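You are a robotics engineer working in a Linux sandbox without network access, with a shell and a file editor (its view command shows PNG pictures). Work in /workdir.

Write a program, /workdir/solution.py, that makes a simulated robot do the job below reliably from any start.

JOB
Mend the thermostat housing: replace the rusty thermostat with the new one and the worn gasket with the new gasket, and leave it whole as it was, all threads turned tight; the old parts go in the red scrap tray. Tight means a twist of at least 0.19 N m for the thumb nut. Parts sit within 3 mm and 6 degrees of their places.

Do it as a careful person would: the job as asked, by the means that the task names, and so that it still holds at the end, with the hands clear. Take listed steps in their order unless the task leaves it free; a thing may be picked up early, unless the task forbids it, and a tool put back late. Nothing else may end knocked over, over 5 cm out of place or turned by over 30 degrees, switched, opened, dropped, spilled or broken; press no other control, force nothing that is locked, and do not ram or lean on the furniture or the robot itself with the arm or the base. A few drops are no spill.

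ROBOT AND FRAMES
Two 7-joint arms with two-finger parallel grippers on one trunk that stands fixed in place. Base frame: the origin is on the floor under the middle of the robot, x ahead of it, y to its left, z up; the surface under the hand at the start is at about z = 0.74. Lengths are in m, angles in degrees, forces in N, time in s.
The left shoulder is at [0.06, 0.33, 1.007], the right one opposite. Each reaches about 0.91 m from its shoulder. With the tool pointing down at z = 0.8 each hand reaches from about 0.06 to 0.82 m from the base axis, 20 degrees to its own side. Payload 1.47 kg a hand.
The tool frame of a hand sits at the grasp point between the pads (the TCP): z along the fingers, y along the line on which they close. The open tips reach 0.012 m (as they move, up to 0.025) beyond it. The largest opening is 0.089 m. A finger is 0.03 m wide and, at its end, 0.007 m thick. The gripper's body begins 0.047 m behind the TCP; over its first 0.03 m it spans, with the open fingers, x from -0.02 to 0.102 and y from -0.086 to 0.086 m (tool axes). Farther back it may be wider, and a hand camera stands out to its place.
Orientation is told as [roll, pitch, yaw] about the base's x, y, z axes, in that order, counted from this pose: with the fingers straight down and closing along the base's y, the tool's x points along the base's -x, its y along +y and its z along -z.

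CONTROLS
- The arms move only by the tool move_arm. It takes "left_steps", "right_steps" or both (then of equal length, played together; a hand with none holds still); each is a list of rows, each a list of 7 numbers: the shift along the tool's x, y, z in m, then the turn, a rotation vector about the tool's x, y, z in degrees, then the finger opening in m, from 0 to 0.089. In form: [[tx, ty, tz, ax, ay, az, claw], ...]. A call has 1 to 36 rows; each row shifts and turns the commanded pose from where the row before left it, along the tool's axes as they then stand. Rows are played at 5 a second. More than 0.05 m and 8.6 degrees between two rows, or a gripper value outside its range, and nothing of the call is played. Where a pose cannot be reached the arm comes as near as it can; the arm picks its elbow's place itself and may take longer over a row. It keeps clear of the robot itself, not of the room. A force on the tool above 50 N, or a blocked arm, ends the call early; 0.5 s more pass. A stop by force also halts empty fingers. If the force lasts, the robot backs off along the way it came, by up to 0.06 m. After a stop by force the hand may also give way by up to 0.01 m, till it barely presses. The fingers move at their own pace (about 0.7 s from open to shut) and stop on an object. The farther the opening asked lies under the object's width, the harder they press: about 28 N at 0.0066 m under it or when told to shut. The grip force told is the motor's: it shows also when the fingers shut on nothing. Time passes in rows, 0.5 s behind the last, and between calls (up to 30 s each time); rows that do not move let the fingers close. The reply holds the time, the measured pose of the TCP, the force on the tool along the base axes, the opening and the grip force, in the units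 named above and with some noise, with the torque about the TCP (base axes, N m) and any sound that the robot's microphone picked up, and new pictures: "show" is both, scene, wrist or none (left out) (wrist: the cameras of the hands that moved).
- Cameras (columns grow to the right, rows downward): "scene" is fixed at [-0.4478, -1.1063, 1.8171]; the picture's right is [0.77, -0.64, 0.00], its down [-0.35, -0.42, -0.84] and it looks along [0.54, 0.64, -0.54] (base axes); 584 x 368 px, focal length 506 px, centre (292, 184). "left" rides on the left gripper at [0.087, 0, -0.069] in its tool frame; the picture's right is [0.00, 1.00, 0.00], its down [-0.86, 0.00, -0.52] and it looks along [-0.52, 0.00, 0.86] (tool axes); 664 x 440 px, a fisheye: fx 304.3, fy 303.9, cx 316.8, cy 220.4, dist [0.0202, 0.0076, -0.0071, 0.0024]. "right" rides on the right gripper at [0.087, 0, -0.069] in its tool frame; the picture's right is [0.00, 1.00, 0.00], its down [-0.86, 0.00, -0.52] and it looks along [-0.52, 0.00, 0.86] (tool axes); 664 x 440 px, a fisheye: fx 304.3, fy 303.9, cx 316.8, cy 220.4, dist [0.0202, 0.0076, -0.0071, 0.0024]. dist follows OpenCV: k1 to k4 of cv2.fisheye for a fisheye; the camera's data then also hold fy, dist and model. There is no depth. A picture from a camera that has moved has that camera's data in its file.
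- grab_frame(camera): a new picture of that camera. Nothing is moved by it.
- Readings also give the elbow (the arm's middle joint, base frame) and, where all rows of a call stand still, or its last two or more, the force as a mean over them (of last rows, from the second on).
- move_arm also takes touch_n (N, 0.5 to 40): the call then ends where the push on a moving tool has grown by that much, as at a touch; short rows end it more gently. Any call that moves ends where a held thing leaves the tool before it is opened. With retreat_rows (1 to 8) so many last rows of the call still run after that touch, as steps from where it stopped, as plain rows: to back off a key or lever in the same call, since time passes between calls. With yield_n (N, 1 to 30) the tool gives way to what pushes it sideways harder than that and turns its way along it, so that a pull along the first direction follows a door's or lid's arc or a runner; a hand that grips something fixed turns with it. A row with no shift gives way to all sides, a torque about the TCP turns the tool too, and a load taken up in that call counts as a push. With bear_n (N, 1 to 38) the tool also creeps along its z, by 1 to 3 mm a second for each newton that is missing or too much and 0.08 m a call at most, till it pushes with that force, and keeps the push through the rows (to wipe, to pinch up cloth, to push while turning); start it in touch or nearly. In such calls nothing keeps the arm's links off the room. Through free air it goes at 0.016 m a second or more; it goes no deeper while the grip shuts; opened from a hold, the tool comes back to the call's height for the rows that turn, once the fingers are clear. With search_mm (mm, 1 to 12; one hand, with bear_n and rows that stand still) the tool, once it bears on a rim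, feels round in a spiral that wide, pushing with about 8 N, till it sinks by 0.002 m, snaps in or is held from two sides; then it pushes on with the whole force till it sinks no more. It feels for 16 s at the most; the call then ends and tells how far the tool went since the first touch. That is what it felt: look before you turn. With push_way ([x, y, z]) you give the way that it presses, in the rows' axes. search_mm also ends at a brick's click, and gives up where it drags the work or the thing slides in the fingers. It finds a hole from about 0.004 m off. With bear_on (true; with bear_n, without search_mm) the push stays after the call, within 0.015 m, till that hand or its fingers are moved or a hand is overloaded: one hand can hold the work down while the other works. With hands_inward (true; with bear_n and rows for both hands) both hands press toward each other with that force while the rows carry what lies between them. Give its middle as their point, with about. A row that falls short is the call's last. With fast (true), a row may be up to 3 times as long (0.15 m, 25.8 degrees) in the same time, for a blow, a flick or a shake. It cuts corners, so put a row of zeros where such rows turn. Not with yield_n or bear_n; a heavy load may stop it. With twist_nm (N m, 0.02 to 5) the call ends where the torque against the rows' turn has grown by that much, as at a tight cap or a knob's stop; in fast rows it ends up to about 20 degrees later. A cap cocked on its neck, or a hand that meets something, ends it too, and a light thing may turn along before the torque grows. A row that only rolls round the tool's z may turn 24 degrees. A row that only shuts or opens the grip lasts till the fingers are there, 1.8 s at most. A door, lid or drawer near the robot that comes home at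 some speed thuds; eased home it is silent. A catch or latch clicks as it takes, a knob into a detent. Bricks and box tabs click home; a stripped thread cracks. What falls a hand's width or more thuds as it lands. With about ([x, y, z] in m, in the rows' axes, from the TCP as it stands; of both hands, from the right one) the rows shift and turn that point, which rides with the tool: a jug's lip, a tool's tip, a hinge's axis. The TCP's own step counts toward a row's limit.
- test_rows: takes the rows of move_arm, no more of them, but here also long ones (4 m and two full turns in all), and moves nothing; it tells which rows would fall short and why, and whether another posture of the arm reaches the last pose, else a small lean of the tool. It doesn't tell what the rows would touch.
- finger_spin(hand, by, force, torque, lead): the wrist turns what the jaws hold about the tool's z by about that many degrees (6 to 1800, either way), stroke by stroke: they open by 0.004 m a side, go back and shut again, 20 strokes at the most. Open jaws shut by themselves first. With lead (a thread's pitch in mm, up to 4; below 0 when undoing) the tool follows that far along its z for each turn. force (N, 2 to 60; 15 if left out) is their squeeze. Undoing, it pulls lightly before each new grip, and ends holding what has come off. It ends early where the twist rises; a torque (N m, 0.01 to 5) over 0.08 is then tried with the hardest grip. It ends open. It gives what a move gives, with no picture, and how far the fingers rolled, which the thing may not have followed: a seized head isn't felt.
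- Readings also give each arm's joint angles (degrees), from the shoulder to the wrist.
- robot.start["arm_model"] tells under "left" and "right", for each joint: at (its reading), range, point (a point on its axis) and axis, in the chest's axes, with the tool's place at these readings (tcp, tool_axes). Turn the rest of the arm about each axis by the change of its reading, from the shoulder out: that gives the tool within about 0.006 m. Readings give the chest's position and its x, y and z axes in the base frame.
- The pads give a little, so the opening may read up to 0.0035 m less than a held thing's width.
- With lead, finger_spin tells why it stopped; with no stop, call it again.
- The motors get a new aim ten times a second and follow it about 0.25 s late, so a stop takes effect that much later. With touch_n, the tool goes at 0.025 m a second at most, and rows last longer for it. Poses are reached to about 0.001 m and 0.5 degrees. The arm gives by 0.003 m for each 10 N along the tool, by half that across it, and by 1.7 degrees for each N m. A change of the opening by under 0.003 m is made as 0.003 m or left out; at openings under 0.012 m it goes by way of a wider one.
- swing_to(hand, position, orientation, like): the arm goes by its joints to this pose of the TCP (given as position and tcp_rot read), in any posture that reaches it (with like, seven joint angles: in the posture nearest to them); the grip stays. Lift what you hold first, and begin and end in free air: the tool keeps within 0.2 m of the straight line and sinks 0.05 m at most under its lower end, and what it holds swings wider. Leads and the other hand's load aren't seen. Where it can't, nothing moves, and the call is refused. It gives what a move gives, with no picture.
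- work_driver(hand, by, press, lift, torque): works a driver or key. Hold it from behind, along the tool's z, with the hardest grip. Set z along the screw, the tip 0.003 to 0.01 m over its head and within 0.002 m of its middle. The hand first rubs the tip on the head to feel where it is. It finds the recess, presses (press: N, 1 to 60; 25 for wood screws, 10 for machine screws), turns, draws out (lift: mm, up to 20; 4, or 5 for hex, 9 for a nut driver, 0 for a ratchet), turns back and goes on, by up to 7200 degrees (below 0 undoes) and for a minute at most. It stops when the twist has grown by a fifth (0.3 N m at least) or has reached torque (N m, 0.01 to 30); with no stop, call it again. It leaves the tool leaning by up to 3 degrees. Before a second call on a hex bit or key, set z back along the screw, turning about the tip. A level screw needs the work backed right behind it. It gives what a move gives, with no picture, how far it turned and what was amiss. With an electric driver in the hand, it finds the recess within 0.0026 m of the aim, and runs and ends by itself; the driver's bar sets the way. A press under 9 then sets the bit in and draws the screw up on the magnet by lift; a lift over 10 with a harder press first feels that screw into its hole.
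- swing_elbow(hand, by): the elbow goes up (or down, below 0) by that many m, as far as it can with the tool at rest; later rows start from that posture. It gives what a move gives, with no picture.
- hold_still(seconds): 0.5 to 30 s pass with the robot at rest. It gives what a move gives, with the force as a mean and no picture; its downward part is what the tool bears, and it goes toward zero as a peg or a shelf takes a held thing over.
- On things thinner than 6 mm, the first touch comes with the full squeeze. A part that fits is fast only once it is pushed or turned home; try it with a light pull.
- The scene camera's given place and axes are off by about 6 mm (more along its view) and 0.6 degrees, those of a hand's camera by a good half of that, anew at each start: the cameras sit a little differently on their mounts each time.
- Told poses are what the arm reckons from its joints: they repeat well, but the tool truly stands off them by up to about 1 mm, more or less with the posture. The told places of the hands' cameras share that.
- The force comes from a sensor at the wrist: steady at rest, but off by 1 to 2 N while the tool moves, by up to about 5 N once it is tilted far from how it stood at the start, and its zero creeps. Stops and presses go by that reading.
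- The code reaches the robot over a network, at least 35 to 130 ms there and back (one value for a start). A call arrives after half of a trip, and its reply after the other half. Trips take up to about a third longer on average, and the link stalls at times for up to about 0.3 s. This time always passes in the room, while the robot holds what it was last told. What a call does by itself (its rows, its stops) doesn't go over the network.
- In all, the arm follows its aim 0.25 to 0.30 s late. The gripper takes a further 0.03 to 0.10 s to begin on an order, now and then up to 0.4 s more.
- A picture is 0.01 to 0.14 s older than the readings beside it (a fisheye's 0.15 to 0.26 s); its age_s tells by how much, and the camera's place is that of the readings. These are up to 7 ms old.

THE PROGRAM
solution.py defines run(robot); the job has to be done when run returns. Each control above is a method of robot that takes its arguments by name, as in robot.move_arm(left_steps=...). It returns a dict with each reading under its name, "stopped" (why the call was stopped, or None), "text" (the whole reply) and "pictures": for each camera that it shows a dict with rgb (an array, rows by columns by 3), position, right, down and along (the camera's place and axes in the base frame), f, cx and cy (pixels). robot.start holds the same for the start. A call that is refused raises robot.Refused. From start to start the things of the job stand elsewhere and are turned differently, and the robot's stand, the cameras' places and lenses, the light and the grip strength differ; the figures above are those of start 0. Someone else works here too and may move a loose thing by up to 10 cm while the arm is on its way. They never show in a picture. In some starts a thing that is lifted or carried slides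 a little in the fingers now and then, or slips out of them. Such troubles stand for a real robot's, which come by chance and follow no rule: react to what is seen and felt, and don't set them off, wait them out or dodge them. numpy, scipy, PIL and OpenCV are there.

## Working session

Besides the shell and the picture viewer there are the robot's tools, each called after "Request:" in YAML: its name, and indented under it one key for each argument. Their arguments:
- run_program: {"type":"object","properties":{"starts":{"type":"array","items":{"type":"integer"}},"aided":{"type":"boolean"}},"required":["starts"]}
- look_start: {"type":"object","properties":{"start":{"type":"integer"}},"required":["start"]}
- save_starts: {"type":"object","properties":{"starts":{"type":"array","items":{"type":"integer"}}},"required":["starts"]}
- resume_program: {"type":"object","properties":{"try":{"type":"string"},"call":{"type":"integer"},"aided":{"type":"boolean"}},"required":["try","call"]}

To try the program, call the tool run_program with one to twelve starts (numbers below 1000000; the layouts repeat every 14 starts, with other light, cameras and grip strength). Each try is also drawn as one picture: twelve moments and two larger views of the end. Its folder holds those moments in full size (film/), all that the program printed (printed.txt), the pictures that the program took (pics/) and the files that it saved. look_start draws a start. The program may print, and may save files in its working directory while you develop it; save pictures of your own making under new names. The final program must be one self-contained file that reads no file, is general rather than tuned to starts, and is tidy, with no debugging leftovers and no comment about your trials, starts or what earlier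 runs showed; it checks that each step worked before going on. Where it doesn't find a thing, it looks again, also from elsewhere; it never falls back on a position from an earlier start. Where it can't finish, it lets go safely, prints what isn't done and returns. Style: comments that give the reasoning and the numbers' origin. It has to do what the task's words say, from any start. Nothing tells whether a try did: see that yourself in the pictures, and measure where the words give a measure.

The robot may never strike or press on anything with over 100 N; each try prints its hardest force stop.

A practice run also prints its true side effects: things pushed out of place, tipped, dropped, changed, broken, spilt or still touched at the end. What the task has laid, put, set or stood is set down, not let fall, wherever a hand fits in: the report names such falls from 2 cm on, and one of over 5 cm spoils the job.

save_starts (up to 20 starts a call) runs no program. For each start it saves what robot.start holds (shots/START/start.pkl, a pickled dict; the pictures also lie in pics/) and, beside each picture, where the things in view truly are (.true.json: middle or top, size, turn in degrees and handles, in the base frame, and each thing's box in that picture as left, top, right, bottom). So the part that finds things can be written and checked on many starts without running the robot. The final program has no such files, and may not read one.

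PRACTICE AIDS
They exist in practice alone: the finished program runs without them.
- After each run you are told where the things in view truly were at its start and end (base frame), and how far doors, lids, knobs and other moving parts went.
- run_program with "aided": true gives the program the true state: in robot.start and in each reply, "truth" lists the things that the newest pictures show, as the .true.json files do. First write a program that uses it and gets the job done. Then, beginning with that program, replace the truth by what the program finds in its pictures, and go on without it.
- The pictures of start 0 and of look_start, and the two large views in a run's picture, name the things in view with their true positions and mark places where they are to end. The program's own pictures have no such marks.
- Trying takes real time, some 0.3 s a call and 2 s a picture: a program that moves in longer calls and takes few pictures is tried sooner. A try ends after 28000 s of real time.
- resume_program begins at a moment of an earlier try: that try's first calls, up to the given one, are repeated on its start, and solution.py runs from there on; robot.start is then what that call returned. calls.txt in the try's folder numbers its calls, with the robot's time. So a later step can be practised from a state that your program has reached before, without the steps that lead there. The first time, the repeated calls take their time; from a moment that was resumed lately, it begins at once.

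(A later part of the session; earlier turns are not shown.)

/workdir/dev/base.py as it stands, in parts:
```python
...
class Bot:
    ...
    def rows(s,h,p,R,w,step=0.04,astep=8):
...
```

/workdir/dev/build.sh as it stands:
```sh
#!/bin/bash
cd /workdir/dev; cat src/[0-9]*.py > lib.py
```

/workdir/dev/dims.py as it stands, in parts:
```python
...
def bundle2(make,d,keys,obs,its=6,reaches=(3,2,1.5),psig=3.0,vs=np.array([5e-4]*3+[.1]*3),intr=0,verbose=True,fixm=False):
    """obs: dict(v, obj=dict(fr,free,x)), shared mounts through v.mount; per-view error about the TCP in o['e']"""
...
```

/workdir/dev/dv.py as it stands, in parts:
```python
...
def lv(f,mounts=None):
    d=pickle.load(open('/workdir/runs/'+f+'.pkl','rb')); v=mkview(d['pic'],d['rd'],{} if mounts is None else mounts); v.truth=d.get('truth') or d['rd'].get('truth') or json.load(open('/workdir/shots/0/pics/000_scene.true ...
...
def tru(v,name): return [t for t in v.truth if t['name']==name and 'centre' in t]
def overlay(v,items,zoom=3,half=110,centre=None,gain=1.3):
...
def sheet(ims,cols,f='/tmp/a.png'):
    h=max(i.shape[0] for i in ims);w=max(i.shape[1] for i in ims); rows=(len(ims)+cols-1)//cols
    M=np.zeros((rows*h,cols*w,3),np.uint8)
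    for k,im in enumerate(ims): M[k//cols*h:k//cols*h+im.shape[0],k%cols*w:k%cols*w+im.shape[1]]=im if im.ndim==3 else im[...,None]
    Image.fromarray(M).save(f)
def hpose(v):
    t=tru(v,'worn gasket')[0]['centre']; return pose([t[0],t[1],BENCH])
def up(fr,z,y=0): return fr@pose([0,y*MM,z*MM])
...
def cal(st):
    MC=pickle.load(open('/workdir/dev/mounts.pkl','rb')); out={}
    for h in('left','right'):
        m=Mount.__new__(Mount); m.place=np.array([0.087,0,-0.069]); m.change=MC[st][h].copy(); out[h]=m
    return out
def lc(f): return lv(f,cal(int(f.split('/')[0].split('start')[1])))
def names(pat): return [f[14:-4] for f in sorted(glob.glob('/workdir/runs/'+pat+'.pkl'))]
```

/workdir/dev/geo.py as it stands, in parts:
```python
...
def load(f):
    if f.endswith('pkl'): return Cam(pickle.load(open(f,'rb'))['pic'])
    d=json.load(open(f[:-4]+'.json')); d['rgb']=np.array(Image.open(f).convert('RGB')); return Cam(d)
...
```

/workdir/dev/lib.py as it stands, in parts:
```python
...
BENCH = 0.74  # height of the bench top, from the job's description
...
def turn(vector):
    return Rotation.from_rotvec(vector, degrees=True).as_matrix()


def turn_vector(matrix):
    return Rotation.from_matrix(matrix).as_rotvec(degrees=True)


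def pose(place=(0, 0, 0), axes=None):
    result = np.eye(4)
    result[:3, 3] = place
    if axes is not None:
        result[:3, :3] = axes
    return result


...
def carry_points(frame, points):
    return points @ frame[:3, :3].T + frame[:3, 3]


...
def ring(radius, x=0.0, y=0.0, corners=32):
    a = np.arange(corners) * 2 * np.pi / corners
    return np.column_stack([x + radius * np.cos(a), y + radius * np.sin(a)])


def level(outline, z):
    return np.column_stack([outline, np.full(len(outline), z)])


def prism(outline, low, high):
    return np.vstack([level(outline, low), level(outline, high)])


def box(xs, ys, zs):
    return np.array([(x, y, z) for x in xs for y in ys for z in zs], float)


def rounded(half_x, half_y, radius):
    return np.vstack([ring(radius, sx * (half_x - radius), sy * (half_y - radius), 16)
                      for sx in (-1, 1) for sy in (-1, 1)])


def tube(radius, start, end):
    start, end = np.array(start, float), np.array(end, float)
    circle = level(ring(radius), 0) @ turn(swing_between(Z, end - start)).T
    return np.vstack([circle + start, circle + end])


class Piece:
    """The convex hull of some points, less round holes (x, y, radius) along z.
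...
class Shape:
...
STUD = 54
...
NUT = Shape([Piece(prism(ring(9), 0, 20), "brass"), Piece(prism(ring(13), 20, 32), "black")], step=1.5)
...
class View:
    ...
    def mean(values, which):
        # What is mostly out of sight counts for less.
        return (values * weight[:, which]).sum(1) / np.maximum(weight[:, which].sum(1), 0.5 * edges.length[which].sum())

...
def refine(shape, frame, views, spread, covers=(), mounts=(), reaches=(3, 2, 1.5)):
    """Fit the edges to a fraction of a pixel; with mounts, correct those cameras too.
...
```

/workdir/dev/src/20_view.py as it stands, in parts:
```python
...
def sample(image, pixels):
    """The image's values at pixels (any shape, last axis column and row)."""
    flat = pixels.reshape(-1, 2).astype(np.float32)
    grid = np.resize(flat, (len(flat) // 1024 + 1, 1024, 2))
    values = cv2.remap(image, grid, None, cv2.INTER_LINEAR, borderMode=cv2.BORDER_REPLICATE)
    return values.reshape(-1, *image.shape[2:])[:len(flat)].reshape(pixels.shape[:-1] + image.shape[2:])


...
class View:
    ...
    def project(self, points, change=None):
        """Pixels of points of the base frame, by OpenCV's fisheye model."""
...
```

View /tmp/a.png

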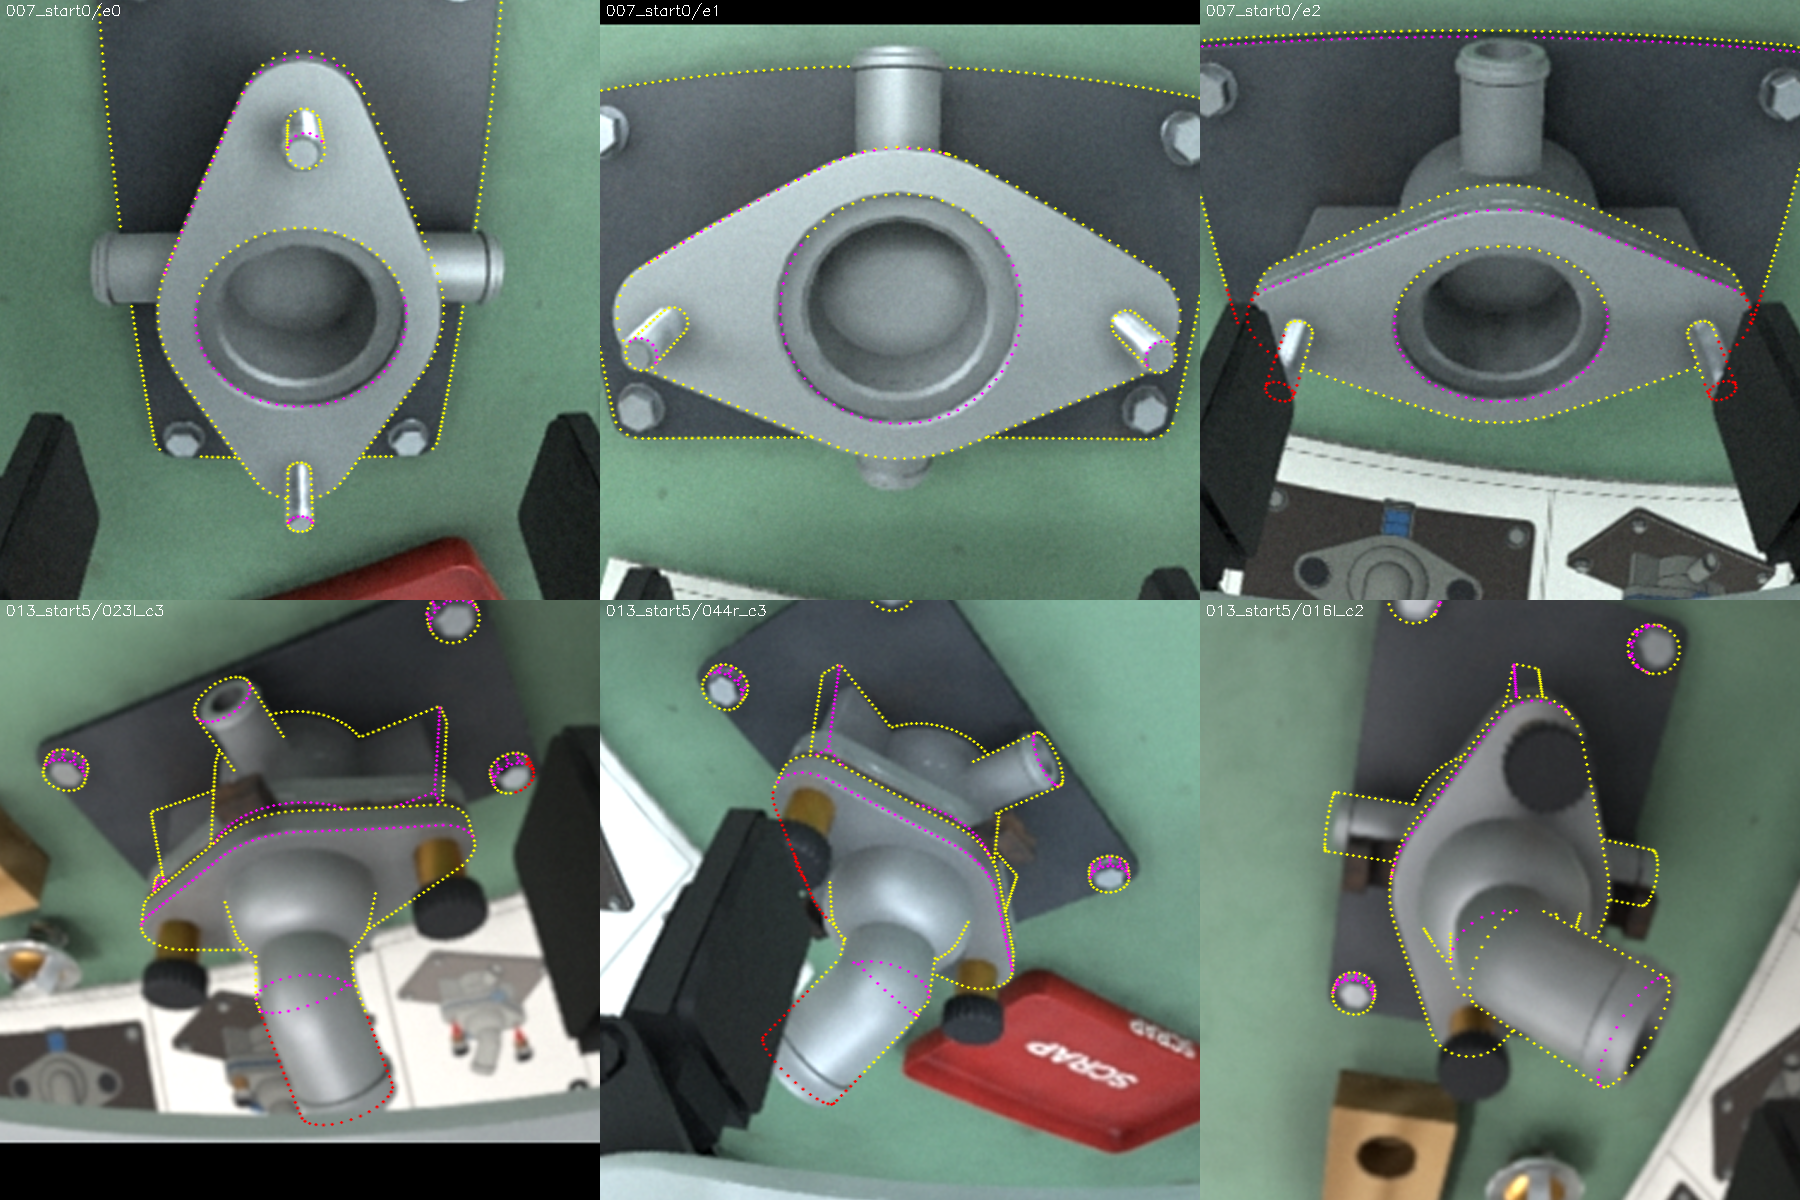

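```bash
cd /workdir/dev; cat > t9.py <<'EOF'
from dims import *
def flange(i=0): return np.vstack([ring(38-i, corners=48), ring(15-i, 0, STUD), ring(15-i, 0, -STUD)])
def make(oh,dr,dh,nz,x0,z0,x1,z1,r):
    return Shape([Piece(prism(flange(), 0.5, oh), "grey", [(0,s*54,4.9) for s in(-1,1)]),
                Piece(np.vstack([level(ring(dr*np.cos(a)), 9+dh*np.sin(a)) for a in np.radians([0,20,40,58])]),'grey'),
                Piece(prism(ring(r), 28, nz), "grey"),
                Piece(np.vstack([level(ring(r),nz),tube(r,(x0,0,z0),(x1,0,z1))[:32],tube(r,(x0*.3,0,(nz+z0)/2+1),(x0*.3+4,0,(nz+z0)/2+9))[:32]])),
                Piece(tube(r, (x0, 0, z0), (x1, 0, z1)), "grey")])
d=dict(oh=8.7,dr=29,dh=29,nz=42,x0=8,z0=60,x1=31,z1=81,r=17)
obs=[]
for st in (0,5,6,7,8,9):
    M=cal(st); OB={}
    for n in names(f'013_start{st}/*_c[0-3]'):
        v=lv(n,M)
        if tru(v,'worn gasket'): H=hpose(v)
        obs.append(dict(v=v,obj=OB.setdefault(v.h,dict(fr=up(H,68),free=np.array([1e-3,1e-3,2e-4,.03,.03,.05]))),covers=[(NUT,up(H,78,s*54)) for s in(-1,1)]))
V=np.array([1.5e-4]*3+[.03]*3)
d=bundle2(make,d,[],obs,its=2,reaches=(4,3),vs=V,fixm=True)
d=bundle2(make,d,['oh','dr','dh','x0','x1','z1','r'],obs,its=8,reaches=(5,4,3,3,2,2,1.5),vs=V,fixm=True,verbose=2)
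sh=make(**d)
ims=[overlay(o['v'],[(sh,o['fr'])],zoom=2.2,half=100) for o in obs[8:16]]
for n in names('008_start0/o[1-4]'):
    v=lc(n); t=tru(v,'water outlet')[0]; print(n,t['centre'],t['yaw'],t['tilt'])
    fr=pose(np.array(t['centre'])-[0.0047,0,0.0475]); f=refine(sh,fr,[v],np.array([1e-3,1e-3,1e-3,1,1,1]),reaches=(5,4,3,2,1.5)); print((f.frame[:3,3]-fr[:3,3])*1e3,turn_vector(f.frame[:3,:3]),f.quality)
    ims.append(overlay(v,[(sh,f.frame)],zoom=1.2,half=183))
sheet(ims,4)
EOF
python t9.py
```

```text
1 q 0.336 {} view err rms [0.11 0.09 0.08 0.01 0.01 0.01]
0 q 0.349 {'oh': 8.61, 'dr': 29.33, 'dh': 32.97, 'x0': 8.8, 'x1': 31.25, 'z1': 80.27, 'r': 17.24} view err rms [0.22 0.1  0.11 0.01 0.03 0.01]
1 q 0.366 {'oh': 8.46, 'dr': 29.43, 'dh': 37.72, 'x0': 9.67, 'x1': 31.39, 'z1': 79.71, 'r': 17.35} view err rms [0.24 0.1  0.08 0.01 0.03 0.01]
2 q 0.370 {'oh': 8.39, 'dr': 29.48, 'dh': 39.36, 'x0': 10.3, 'x1': 31.46, 'z1': 79.44, 'r': 17.37} view err rms [0.21 0.09 0.05 0.01 0.03 0.01]
3 q 0.372 {'oh': 8.35, 'dr': 29.52, 'dh': 41.07, 'x0': 10.82, 'x1': 31.53, 'z1': 79.28, 'r': 17.4} view err rms [0.22 0.08 0.05 0.01 0.03 0.01]
4 q 0.377 {'oh': 8.41, 'dr': 29.42, 'dh': 43.8, 'x0': 10.95, 'x1': 31.54, 'z1': 79.37, 'r': 17.37} view err rms [0.15 0.07 0.04 0.01 0.02 0.  ]
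5 q 0.408 {'oh': 8.45, 'dr': 29.38, 'dh': 45.51, 'x0': 11.08, 'x1': 31.56, 'z1': 79.45, 'r': 17.35} view err rms [0.13 0.07 0.04 0.01 0.02 0.  ]
6 q 0.423 {'oh': 8.5, 'dr': 29.33, 'dh': 46.36, 'x0': 11.09, 'x1': 31.58, 'z1': 79.56, 'r': 17.33} view err rms [0.09 0.06 0.03 0.01 0.01 0.  ]
7 q 0.416 {'oh': 8.53, 'dr': 29.31, 'dh': 46.81, 'x0': 11.14, 'x1': 31.62, 'z1': 79.63, 'r': 17.32} view err rms [0.08 0.06 0.03 0.01 0.01 0.  ]
008_start0/o1 [0.423, 0.273, 0.787] -61.0 0
[ 0.92 -0.04 -2.  ] [-1.17  0.23  0.5 ] 0.17694290310795158
008_start0/o2 [0.65, 0.119, 0.901] -91.0 0
[0.18 0.01 1.76] [-0.25  0.62 -0.79] 0.740084186733061
008_start0/o3 [0.651, 0.119, 0.878] -91.0 0
[-0.68 -0.34  1.18] [-0.19  0.66 -0.67] 0.7312755352553274
008_start0/o4 [0.65, 0.119, 0.856] -90.0 0
[-0.35  0.17  0.87] [-0.28  0.44 -0.73] 0.6761132572178128
```

View /tmp/a.png

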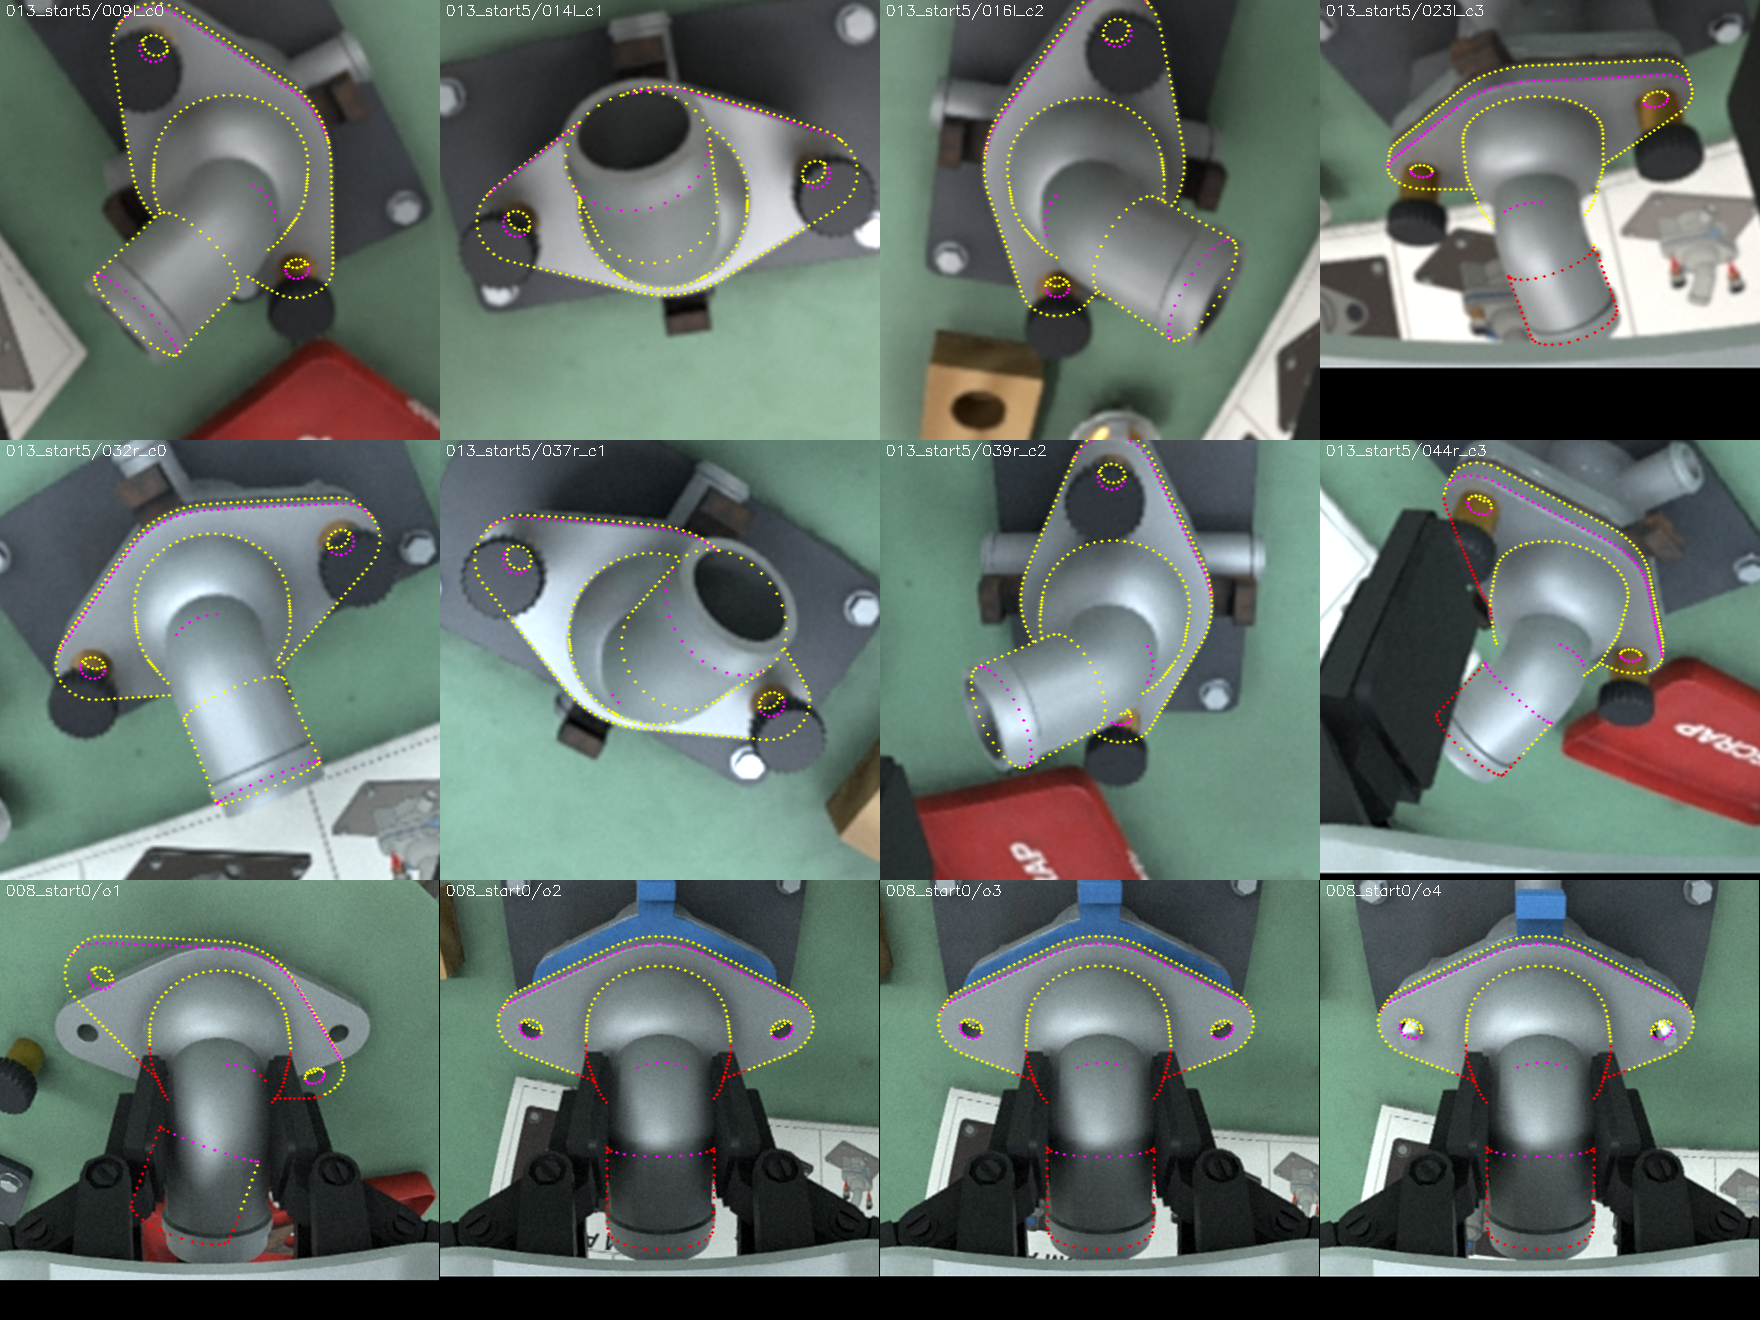

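```bash
cd /workdir/dev; cat > t9.py <<'EOF'
from dims import *
def flange(i=0): return np.vstack([ring(38-i, corners=48), ring(15-i, 0, STUD), ring(15-i, 0, -STUD)])
def pipe(radius,stations,colour):
    circles=[level(ring(radius),0)@turn(Y*lean).T+(x,0,z) for x,z,lean in stations]
    return [Piece(np.vstack(p),colour) for p in zip(circles,circles[1:])]
def make(oh,dr,d1,z1,d2,z2,z3,nz,Rb,A,L,r,ob):
    st=[(0,25,0)]+[(Rb*(1-np.cos(np.radians(a))),nz+Rb*np.sin(np.radians(a)),a) for a in(0,A/2,A)]; x,z,a=st[-1]; st.append((x+L*np.sin(np.radians(A)),z+L*np.cos(np.radians(A)),A))
    make.st=st
    return Shape([Piece(prism(flange(), ob, oh), "grey", [(0,s*54,4.9) for s in(-1,1)]),
                Piece(np.vstack([level(ring(a),b) for a,b in((dr,oh),(d1,z1),(d2,z2),(17,z3))]),'grey')]+pipe(r,st,'grey'))
d=dict(oh=8.7,dr=29.5,d1=28.5,z1=17,d2=25,z2=25,z3=32,nz=42,Rb=26,A=48,L=30,r=17,ob=0.5)
obs=[]
for st in (0,5,6,7,8,9):
    M=cal(st); OB={}
    for n in names(f'013_start{st}/*_c[0-3]'):
        v=lv(n,M)
        if tru(v,'worn gasket'): H=hpose(v)
        obs.append(dict(v=v,obj=OB.setdefault(v.h,dict(fr=up(H,68),free=np.array([1e-3,1e-3,2e-4,.03,.03,.05]))),covers=[(NUT,up(H,78,s*54)) for s in(-1,1)]))
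V=np.array([1.5e-4]*3+[.03]*3)
d=bundle2(make,d,[],obs,its=2,reaches=(4,3),vs=V,fixm=True)
d=bundle2(make,d,['oh','dr','d1','d2','nz','A','L','r','Rb'],obs,its=8,reaches=(5,4,3,3,2,2,1.5),vs=V,fixm=True,verbose=2)
sh=make(**d); print(np.array(make.st), sh.points.min(0)*1e3, sh.points.max(0)*1e3)
ims=[overlay(o['v'],[(sh,o['fr'])],zoom=2.2,half=100) for o in obs[8:16]]
def tray(a,b,r,h,a0,b0): return Shape([Piece(np.vstack([level(rounded(a0,b0,r),0),level(rounded(a,b,r),h)]),'red')],step=5)
d=dict(a=110,b=75,r=12,h=24,a0=108,b0=73); obs=[]
for st in (0,5,6,7,8,9):
    M=cal(st); ob=None
    for n in names(f'013_start{st}/*l_*'):
        v=lv(n,M); t=tru(v,'red scrap tray') or [t for t in v.truth if t['name']=='red scrap tray']
        if not t: continue
        t=t[0]; ob=ob or dict(fr=pose([*t['top'][:2],BENCH],turn(Z*t['yaw'])),free=np.array([1e-3,1e-3,2e-4,.03,.03,.5])); obs.append(dict(v=v,obj=ob))
d=bundle2(tray,d,list(d),obs,its=8,reaches=(5,4,3,3,2,2,1.5),vs=V,fixm=True)
ims+=[overlay(o['v'],[(tray(**d),o['fr'])],zoom=2,half=110) for o in obs[:8:2]]
sheet(ims,4)
EOF
python t9.py; python - <<'EOF'
import json
for i in range(14):
    for c in ('scene','left','right'):
        T=json.load(open(f'/workdir/shots/{i}/pics/000_{c}.true.json'))['things']
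        l=[t for t in T if 'leaf' in t['name'] or 'card' in t['name'] or 'sheet' in t['name']]
        if l: print(i,l[0]); break
EOF
```

```text
1 q 0.351 {} view err rms [0.15 0.1  0.06 0.01 0.02 0.01]
0 q 0.365 {'oh': 8.47, 'dr': 29.57, 'd1': 29.51, 'd2': 25.62, 'nz': 45.11, 'A': 46.69, 'L': 37.25, 'r': 17.11, 'Rb': 13.24} view err rms [0.29 0.1  0.06 0.01 0.03 0.01]
1 q 0.426 {'oh': 8.36, 'dr': 29.15, 'd1': 29.63, 'd2': 27.45, 'nz': 46.15, 'A': 46.59, 'L': 39.38, 'r': 17.18, 'Rb': 9.08} view err rms [0.31 0.1  0.06 0.01 0.04 0.01]
2 q 0.417 {'oh': 8.34, 'dr': 29.17, 'd1': 29.52, 'd2': 27.68, 'nz': 46.25, 'A': 46.65, 'L': 39.66, 'r': 17.18, 'Rb': 8.64} view err rms [0.27 0.09 0.05 0.01 0.03 0.01]
3 q 0.437 {'oh': 8.38, 'dr': 29.17, 'd1': 29.43, 'd2': 27.83, 'nz': 46.31, 'A': 46.75, 'L': 39.75, 'r': 17.19, 'Rb': 8.56} view err rms [0.24 0.08 0.05 0.01 0.03 0.  ]
4 q 0.448 {'oh': 8.49, 'dr': 29.11, 'd1': 29.36, 'd2': 27.93, 'nz': 46.51, 'A': 46.86, 'L': 39.57, 'r': 17.15, 'Rb': 8.93} view err rms [0.15 0.07 0.04 0.01 0.02 0.  ]
5 q 0.455 {'oh': 8.57, 'dr': 29.09, 'd1': 29.34, 'd2': 27.99, 'nz': 46.62, 'A': 46.95, 'L': 39.47, 'r': 17.13, 'Rb': 9.19} view err rms [0.11 0.06 0.03 0.01 0.01 0.  ]
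6 q 0.458 {'oh': 8.63, 'dr': 29.06, 'd1': 29.32, 'd2': 28.03, 'nz': 46.76, 'A': 47.02, 'L': 39.39, 'r': 17.1, 'Rb': 9.37} view err rms [0.07 0.06 0.03 0.01 0.01 0.  ]
7 q 0.460 {'oh': 8.66, 'dr': 29.05, 'd1': 29.31, 'd2': 28.05, 'nz': 46.83, 'A': 47.08, 'L': 39.33, 'r': 17.08, 'Rb': 9.51} view err rms [0.06 0.06 0.03 0.01 0.01 0.  ]
[[ 0.   25.    0.  ]
 [ 0.   46.83  0.  ]
 [ 0.79 50.63 23.54]
 [ 3.04 53.8  47.08]
 [31.84 80.58 47.08]] [-38.  -69.    0.5] [43.47 69.   93.09]Traceback (most recent call last):
  File "/workdir/dev/t9.py", line 31, in <module>
    t=t[0]; ob=ob or dict(fr=pose([*t['top'][:2],BENCH],turn(Z*t['yaw'])),free=np.array([1e-3,1e-3,2e-4,.03,.03,.5])); obs.append(dict(v=v,obj=ob))
                                    ~^^^^^^^
KeyError: 'top'
```

View /tmp/a.png

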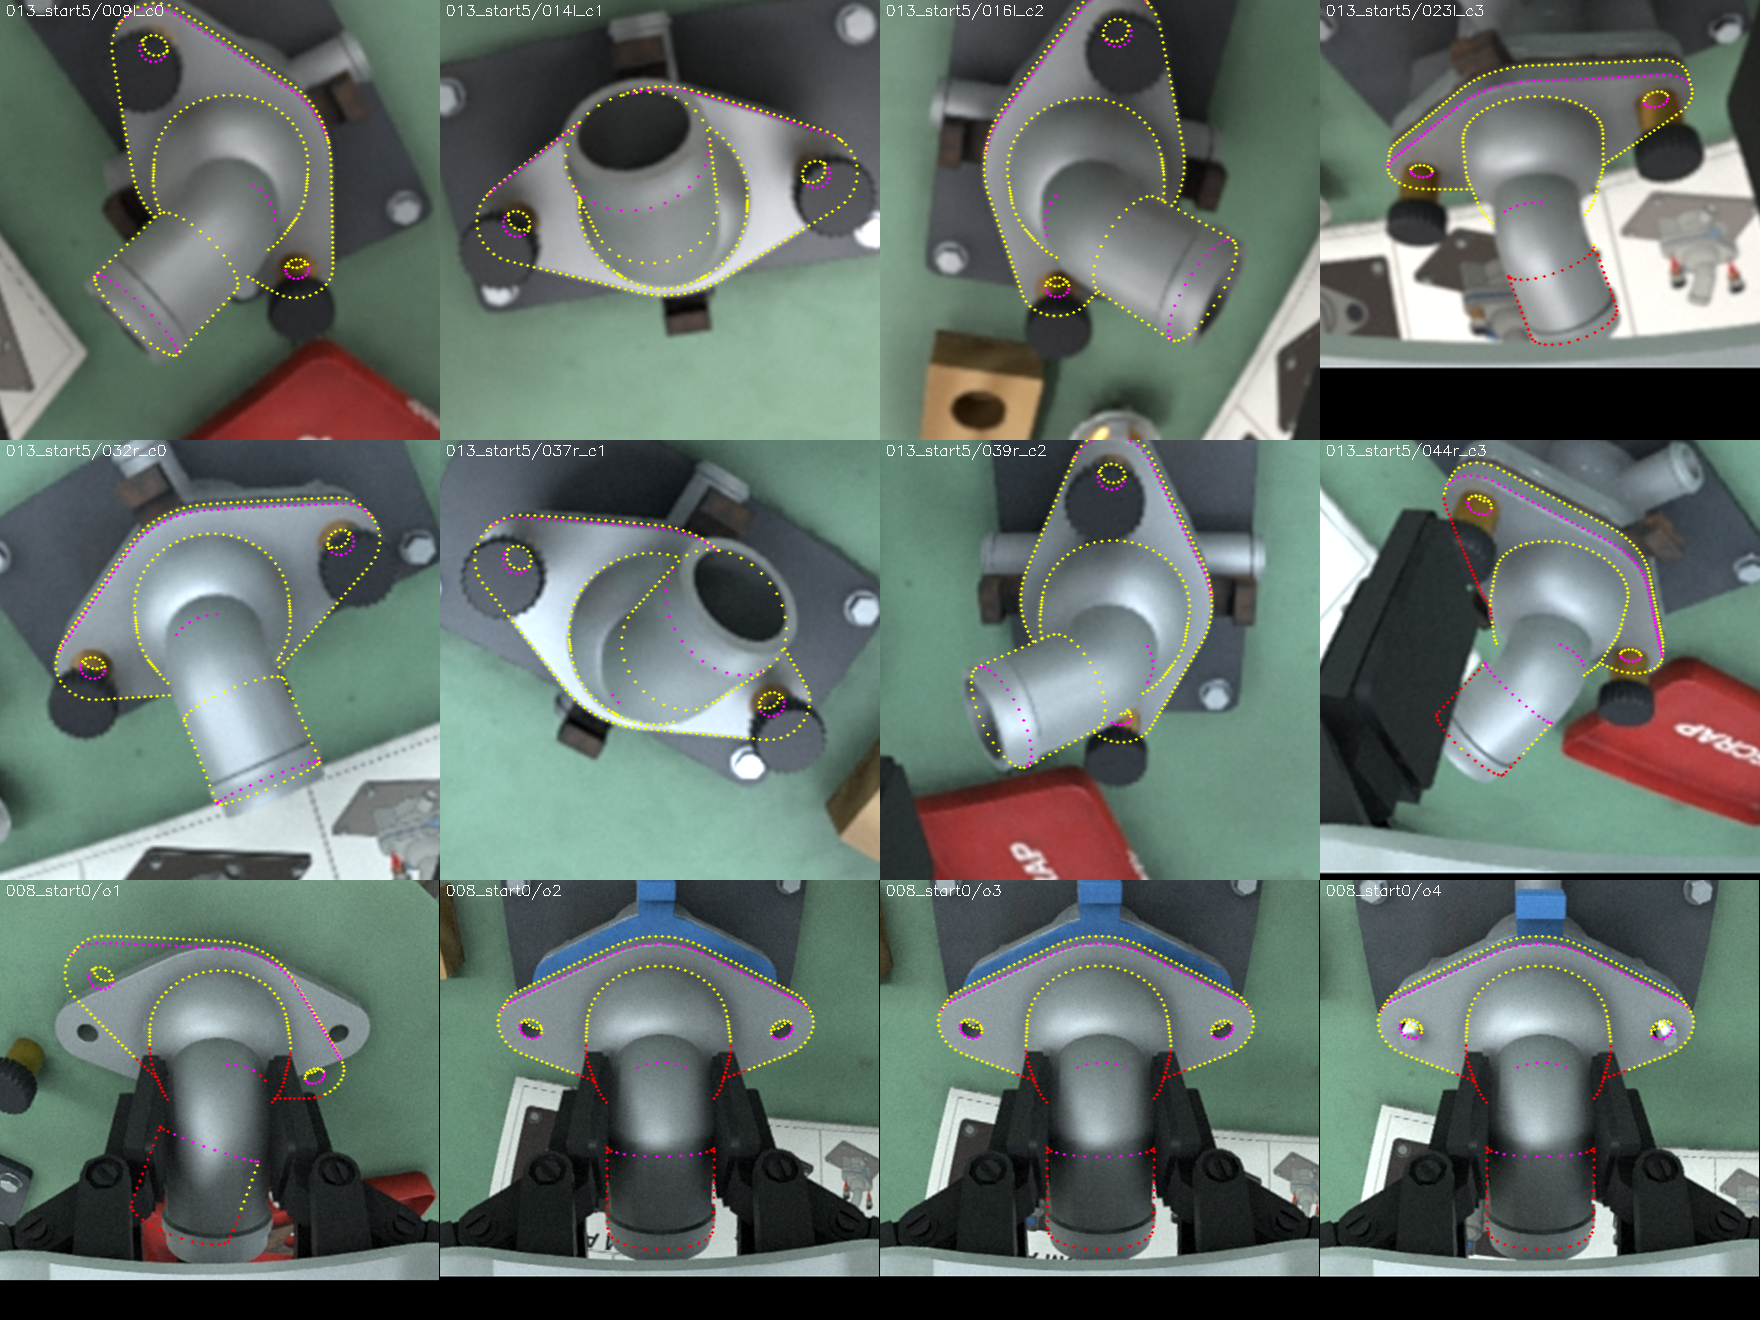

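```bash
cd /workdir/dev; cat > src/15_models.py <<'EOF'


# The sizes below were measured in pictures of the hand cameras. The housing's
# origin is on the bench under its bore, a part's in the middle of its underside;
# in place, all have the housing's axes: studs along y, spout toward x.
STUD = 54


def flange(inset=0.0):
    return np.vstack([ring(38 - inset, corners=48), ring(15 - inset, 0, STUD), ring(15 - inset, 0, -STUD)])


def lathe(*steps):
    return np.vstack([level(ring(radius), z) for radius, z in steps])


def pipe(radius, stations, colour):
    """A bent pipe through stations (x, z, lean from upright)."""
    circles = [level(ring(radius), 0) @ turn(Y * lean).T + (x, 0, z) for x, z, lean in stations]
    return [Piece(np.vstack(pair), colour) for pair in zip(circles, circles[1:])]


def gasket_shape(colour):
    holes = [(0, STUD, 5), (0, -STUD, 5), (0, 0, 25.3)]
    return Shape([Piece(prism(flange(0.4), 0, 3.6), colour, holes)]
                 + [Piece(box((s * near, s * 55.6), (-8.7, 8.7), (0, high)), colour)
                    for s in (-1, 1) for near, high in ((30, 3.6), (47.2, 11.3))])


def thermostat_shape(metal, dome):
    return Shape([Piece(prism(ring(26.35, corners=48), 26.5, 29), metal),
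                  Piece(lathe((17.1, 29), (13, 32.5), (7, 34.5)), dome),
                  Piece(np.vstack([box((-6, 6), (-21, 21), (29,)), box((-6, 6), (-11, 11), (46.4,))]), metal),
                  Piece(prism(ring(15), 0, 26.5))], step=1.5)


HOUSING = Shape(
    [Piece(prism(rounded(62.2, 105.2, 8.8), 0, 7.1), "black"),
     Piece(prism(flange(), 52, 63.2), "grey", [(0, 0, 28)]),
     Piece(prism(ring(34), 7, 60)),
     Piece(box((-5, 5), (-64, 64), (7, 52))),
     Piece(box((-65, 65), (-12, 12), (18, 42)))]
    + [Piece(prism(ring(3.7, 0, y, 16), 63.2, 86), "grey") for y in (-STUD, STUD)]
    + [Piece(prism(ring(10, x, y, 12), 7, 15)) for x in (-48, 48) for y in (-91, 91)], step=3)
OUTLET = Shape([Piece(prism(flange(), 0.5, 8.7), "grey", [(0, STUD, 4.9), (0, -STUD, 4.9)]),
                Piece(lathe((29.2, 8.7), (29.2, 17), (27, 25), (17, 33)))]
               + pipe(17, [(0, 25, 0), (0, 47, 0), (3, 53.8, 47), (31.8, 80.6, 47)], "grey"))
NUT = Shape([Piece(prism(ring(9), 0, 20.8), "brass"), Piece(prism(ring(12.8), 20.8, 30.5), "black")], step=1.5)
TRAY = Shape([Piece(prism(rounded(110, 75, 12), 0, 24), "red")], step=10)
# The leaflet is a tent card; its origin is the middle of its front edge.
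LEAFLET = Shape([Piece(np.vstack([box((0, 193), (-210, 210), (0,)), box((132,), (-210, 210), (265,))]),
                       "grey")], step=15)
EOF
./build.sh; cat > t9.py <<'EOF'
from dims import *
V=np.array([1.5e-4]*3+[.03]*3)
def tray(a,b,r,h,a0,b0): return Shape([Piece(np.vstack([level(rounded(a0,b0,r),0),level(rounded(a,b,r),h)]),'red')],step=5)
d=dict(a=110,b=75,r=12,h=24,a0=108,b0=73); obs=[]
for st in (0,5,6,7,8,9):
    M=cal(st); ob=None
    for n in names(f'013_start{st}/*l_*'):
        v=lv(n,M); t=[t for t in v.truth if t['name']=='red scrap tray' and 'top' in t]
        if not t: continue
        t=t[0]; ob=ob or dict(fr=pose([*t['top'][:2],BENCH],turn(Z*t['yaw'])),free=np.array([1e-3,1e-3,2e-4,.03,.03,.5])); obs.append(dict(v=v,obj=ob))
d=bundle2(tray,d,list(d),obs,its=8,reaches=(5,4,3,3,2,2,1.5),vs=V,fixm=True)
print({t['name'] for n in names('013_start[05]/*') for t in lv(n).truth})
print([t for t in lv('013_start5/027r_s0').truth if 'leaf' in t['name']])
EOF
python t9.py; grep -il leaflet /workdir/runs/013_start5/* /workdir/shots/5/pics/* 2>/dev/null
```

```text
7 q 0.777 {'a': 109.88, 'b': 75.1, 'r': 12.59, 'h': 22.78, 'a0': 107.17, 'b0': 72.21} view err rms [0.09 0.06 0.07 0.02 0.02 0.01]
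{'water outlet', 'worn gasket', 'red scrap tray', 'thumb nut', 'drilled block', 'thermostat leaflet', 'belt pulley', 'new gasket', 'ribbed board', 'new thermostat'}
[]
/workdir/runs/013_start5/009l_c0.pkl
/workdir/runs/013_start5/014l_c1.pkl
/workdir/runs/013_start5/016l_c2.pkl
/workdir/runs/013_start5/023l_c3.pkl
/workdir/runs/013_start5/032r_c0.pkl
/workdir/runs/013_start5/037r_c1.pkl
/workdir/runs/013_start5/039r_c2.pkl
/workdir/runs/013_start5/044r_c3.pkl
/workdir/runs/013_start5/048r_g0.pkl
/workdir/runs/013_start5/050r_g1.pkl
/workdir/runs/013_start5/054r_t0.pkl
/workdir/runs/013_start5/solution.py
```

```bash
cd /workdir/dev; cat > t10.py <<'EOF'
from dims import *
V=np.array([1.5e-4]*3+[.03]*3)
def leaf(w,ax,h,bx,z0): return Shape([Piece(np.vstack([box((0, bx), (-w, w), (z0,)), box((ax,), (-w, w), (h,))]),"grey")], step=8)
d=dict(w=210,ax=132,h=265,bx=193,z0=1); obs=[]; sh=leaf(**d)
for st in (0,5,6,7,8,9,10,11,12,13):
    M=cal(st); vs=[lv(n,M) for n in names(f'013_start{st}/*')]
    t=[t for v in vs for t in tru(v,'thermostat leaflet')][0]
    yaw=(t['yaw']+90+90)%180-90; fr=pose([*t['centre'][:2],BENCH],turn(Z*yaw))@pose([-0.0965,0,0])
    vs=[v for v in vs if sample(v.clear,v.project(carry_points(fr,sh.rows[:,:3]))).mean()>0.15]
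    ob=dict(fr=fr,free=np.array([2e-3,2e-3,2e-4,.03,.03,.5])); obs+=[dict(v=v,obj=ob) for v in vs]
print(t,len(obs))
d=bundle2(leaf,d,list(d),obs,its=10,reaches=(10,8,6,5,4,3,3,2),vs=V,fixm=True,psig=10)
sh=leaf(**d)
sheet([overlay(o['v'],[(sh,o['fr'])],zoom=0.7,half=330,centre=(320,220))[77:385] for o in obs[3:48:4]],4)
EOF
python t10.py
```

```text
{'name': 'thermostat leaflet', 'centre': [0.865, 0.008, 0.873], 'size': [0.42, 0.193, 0.265], 'yaw': -79.0, 'tilt': 0, 'foot_top_z': [0.74, 1.005]} 100
9 q 0.870 {'w': 210.13, 'ax': 146.25, 'h': 260.31, 'bx': 186.07, 'z0': 4.66} view err rms [0.09 0.1  0.09 0.03 0.02 0.02]
```

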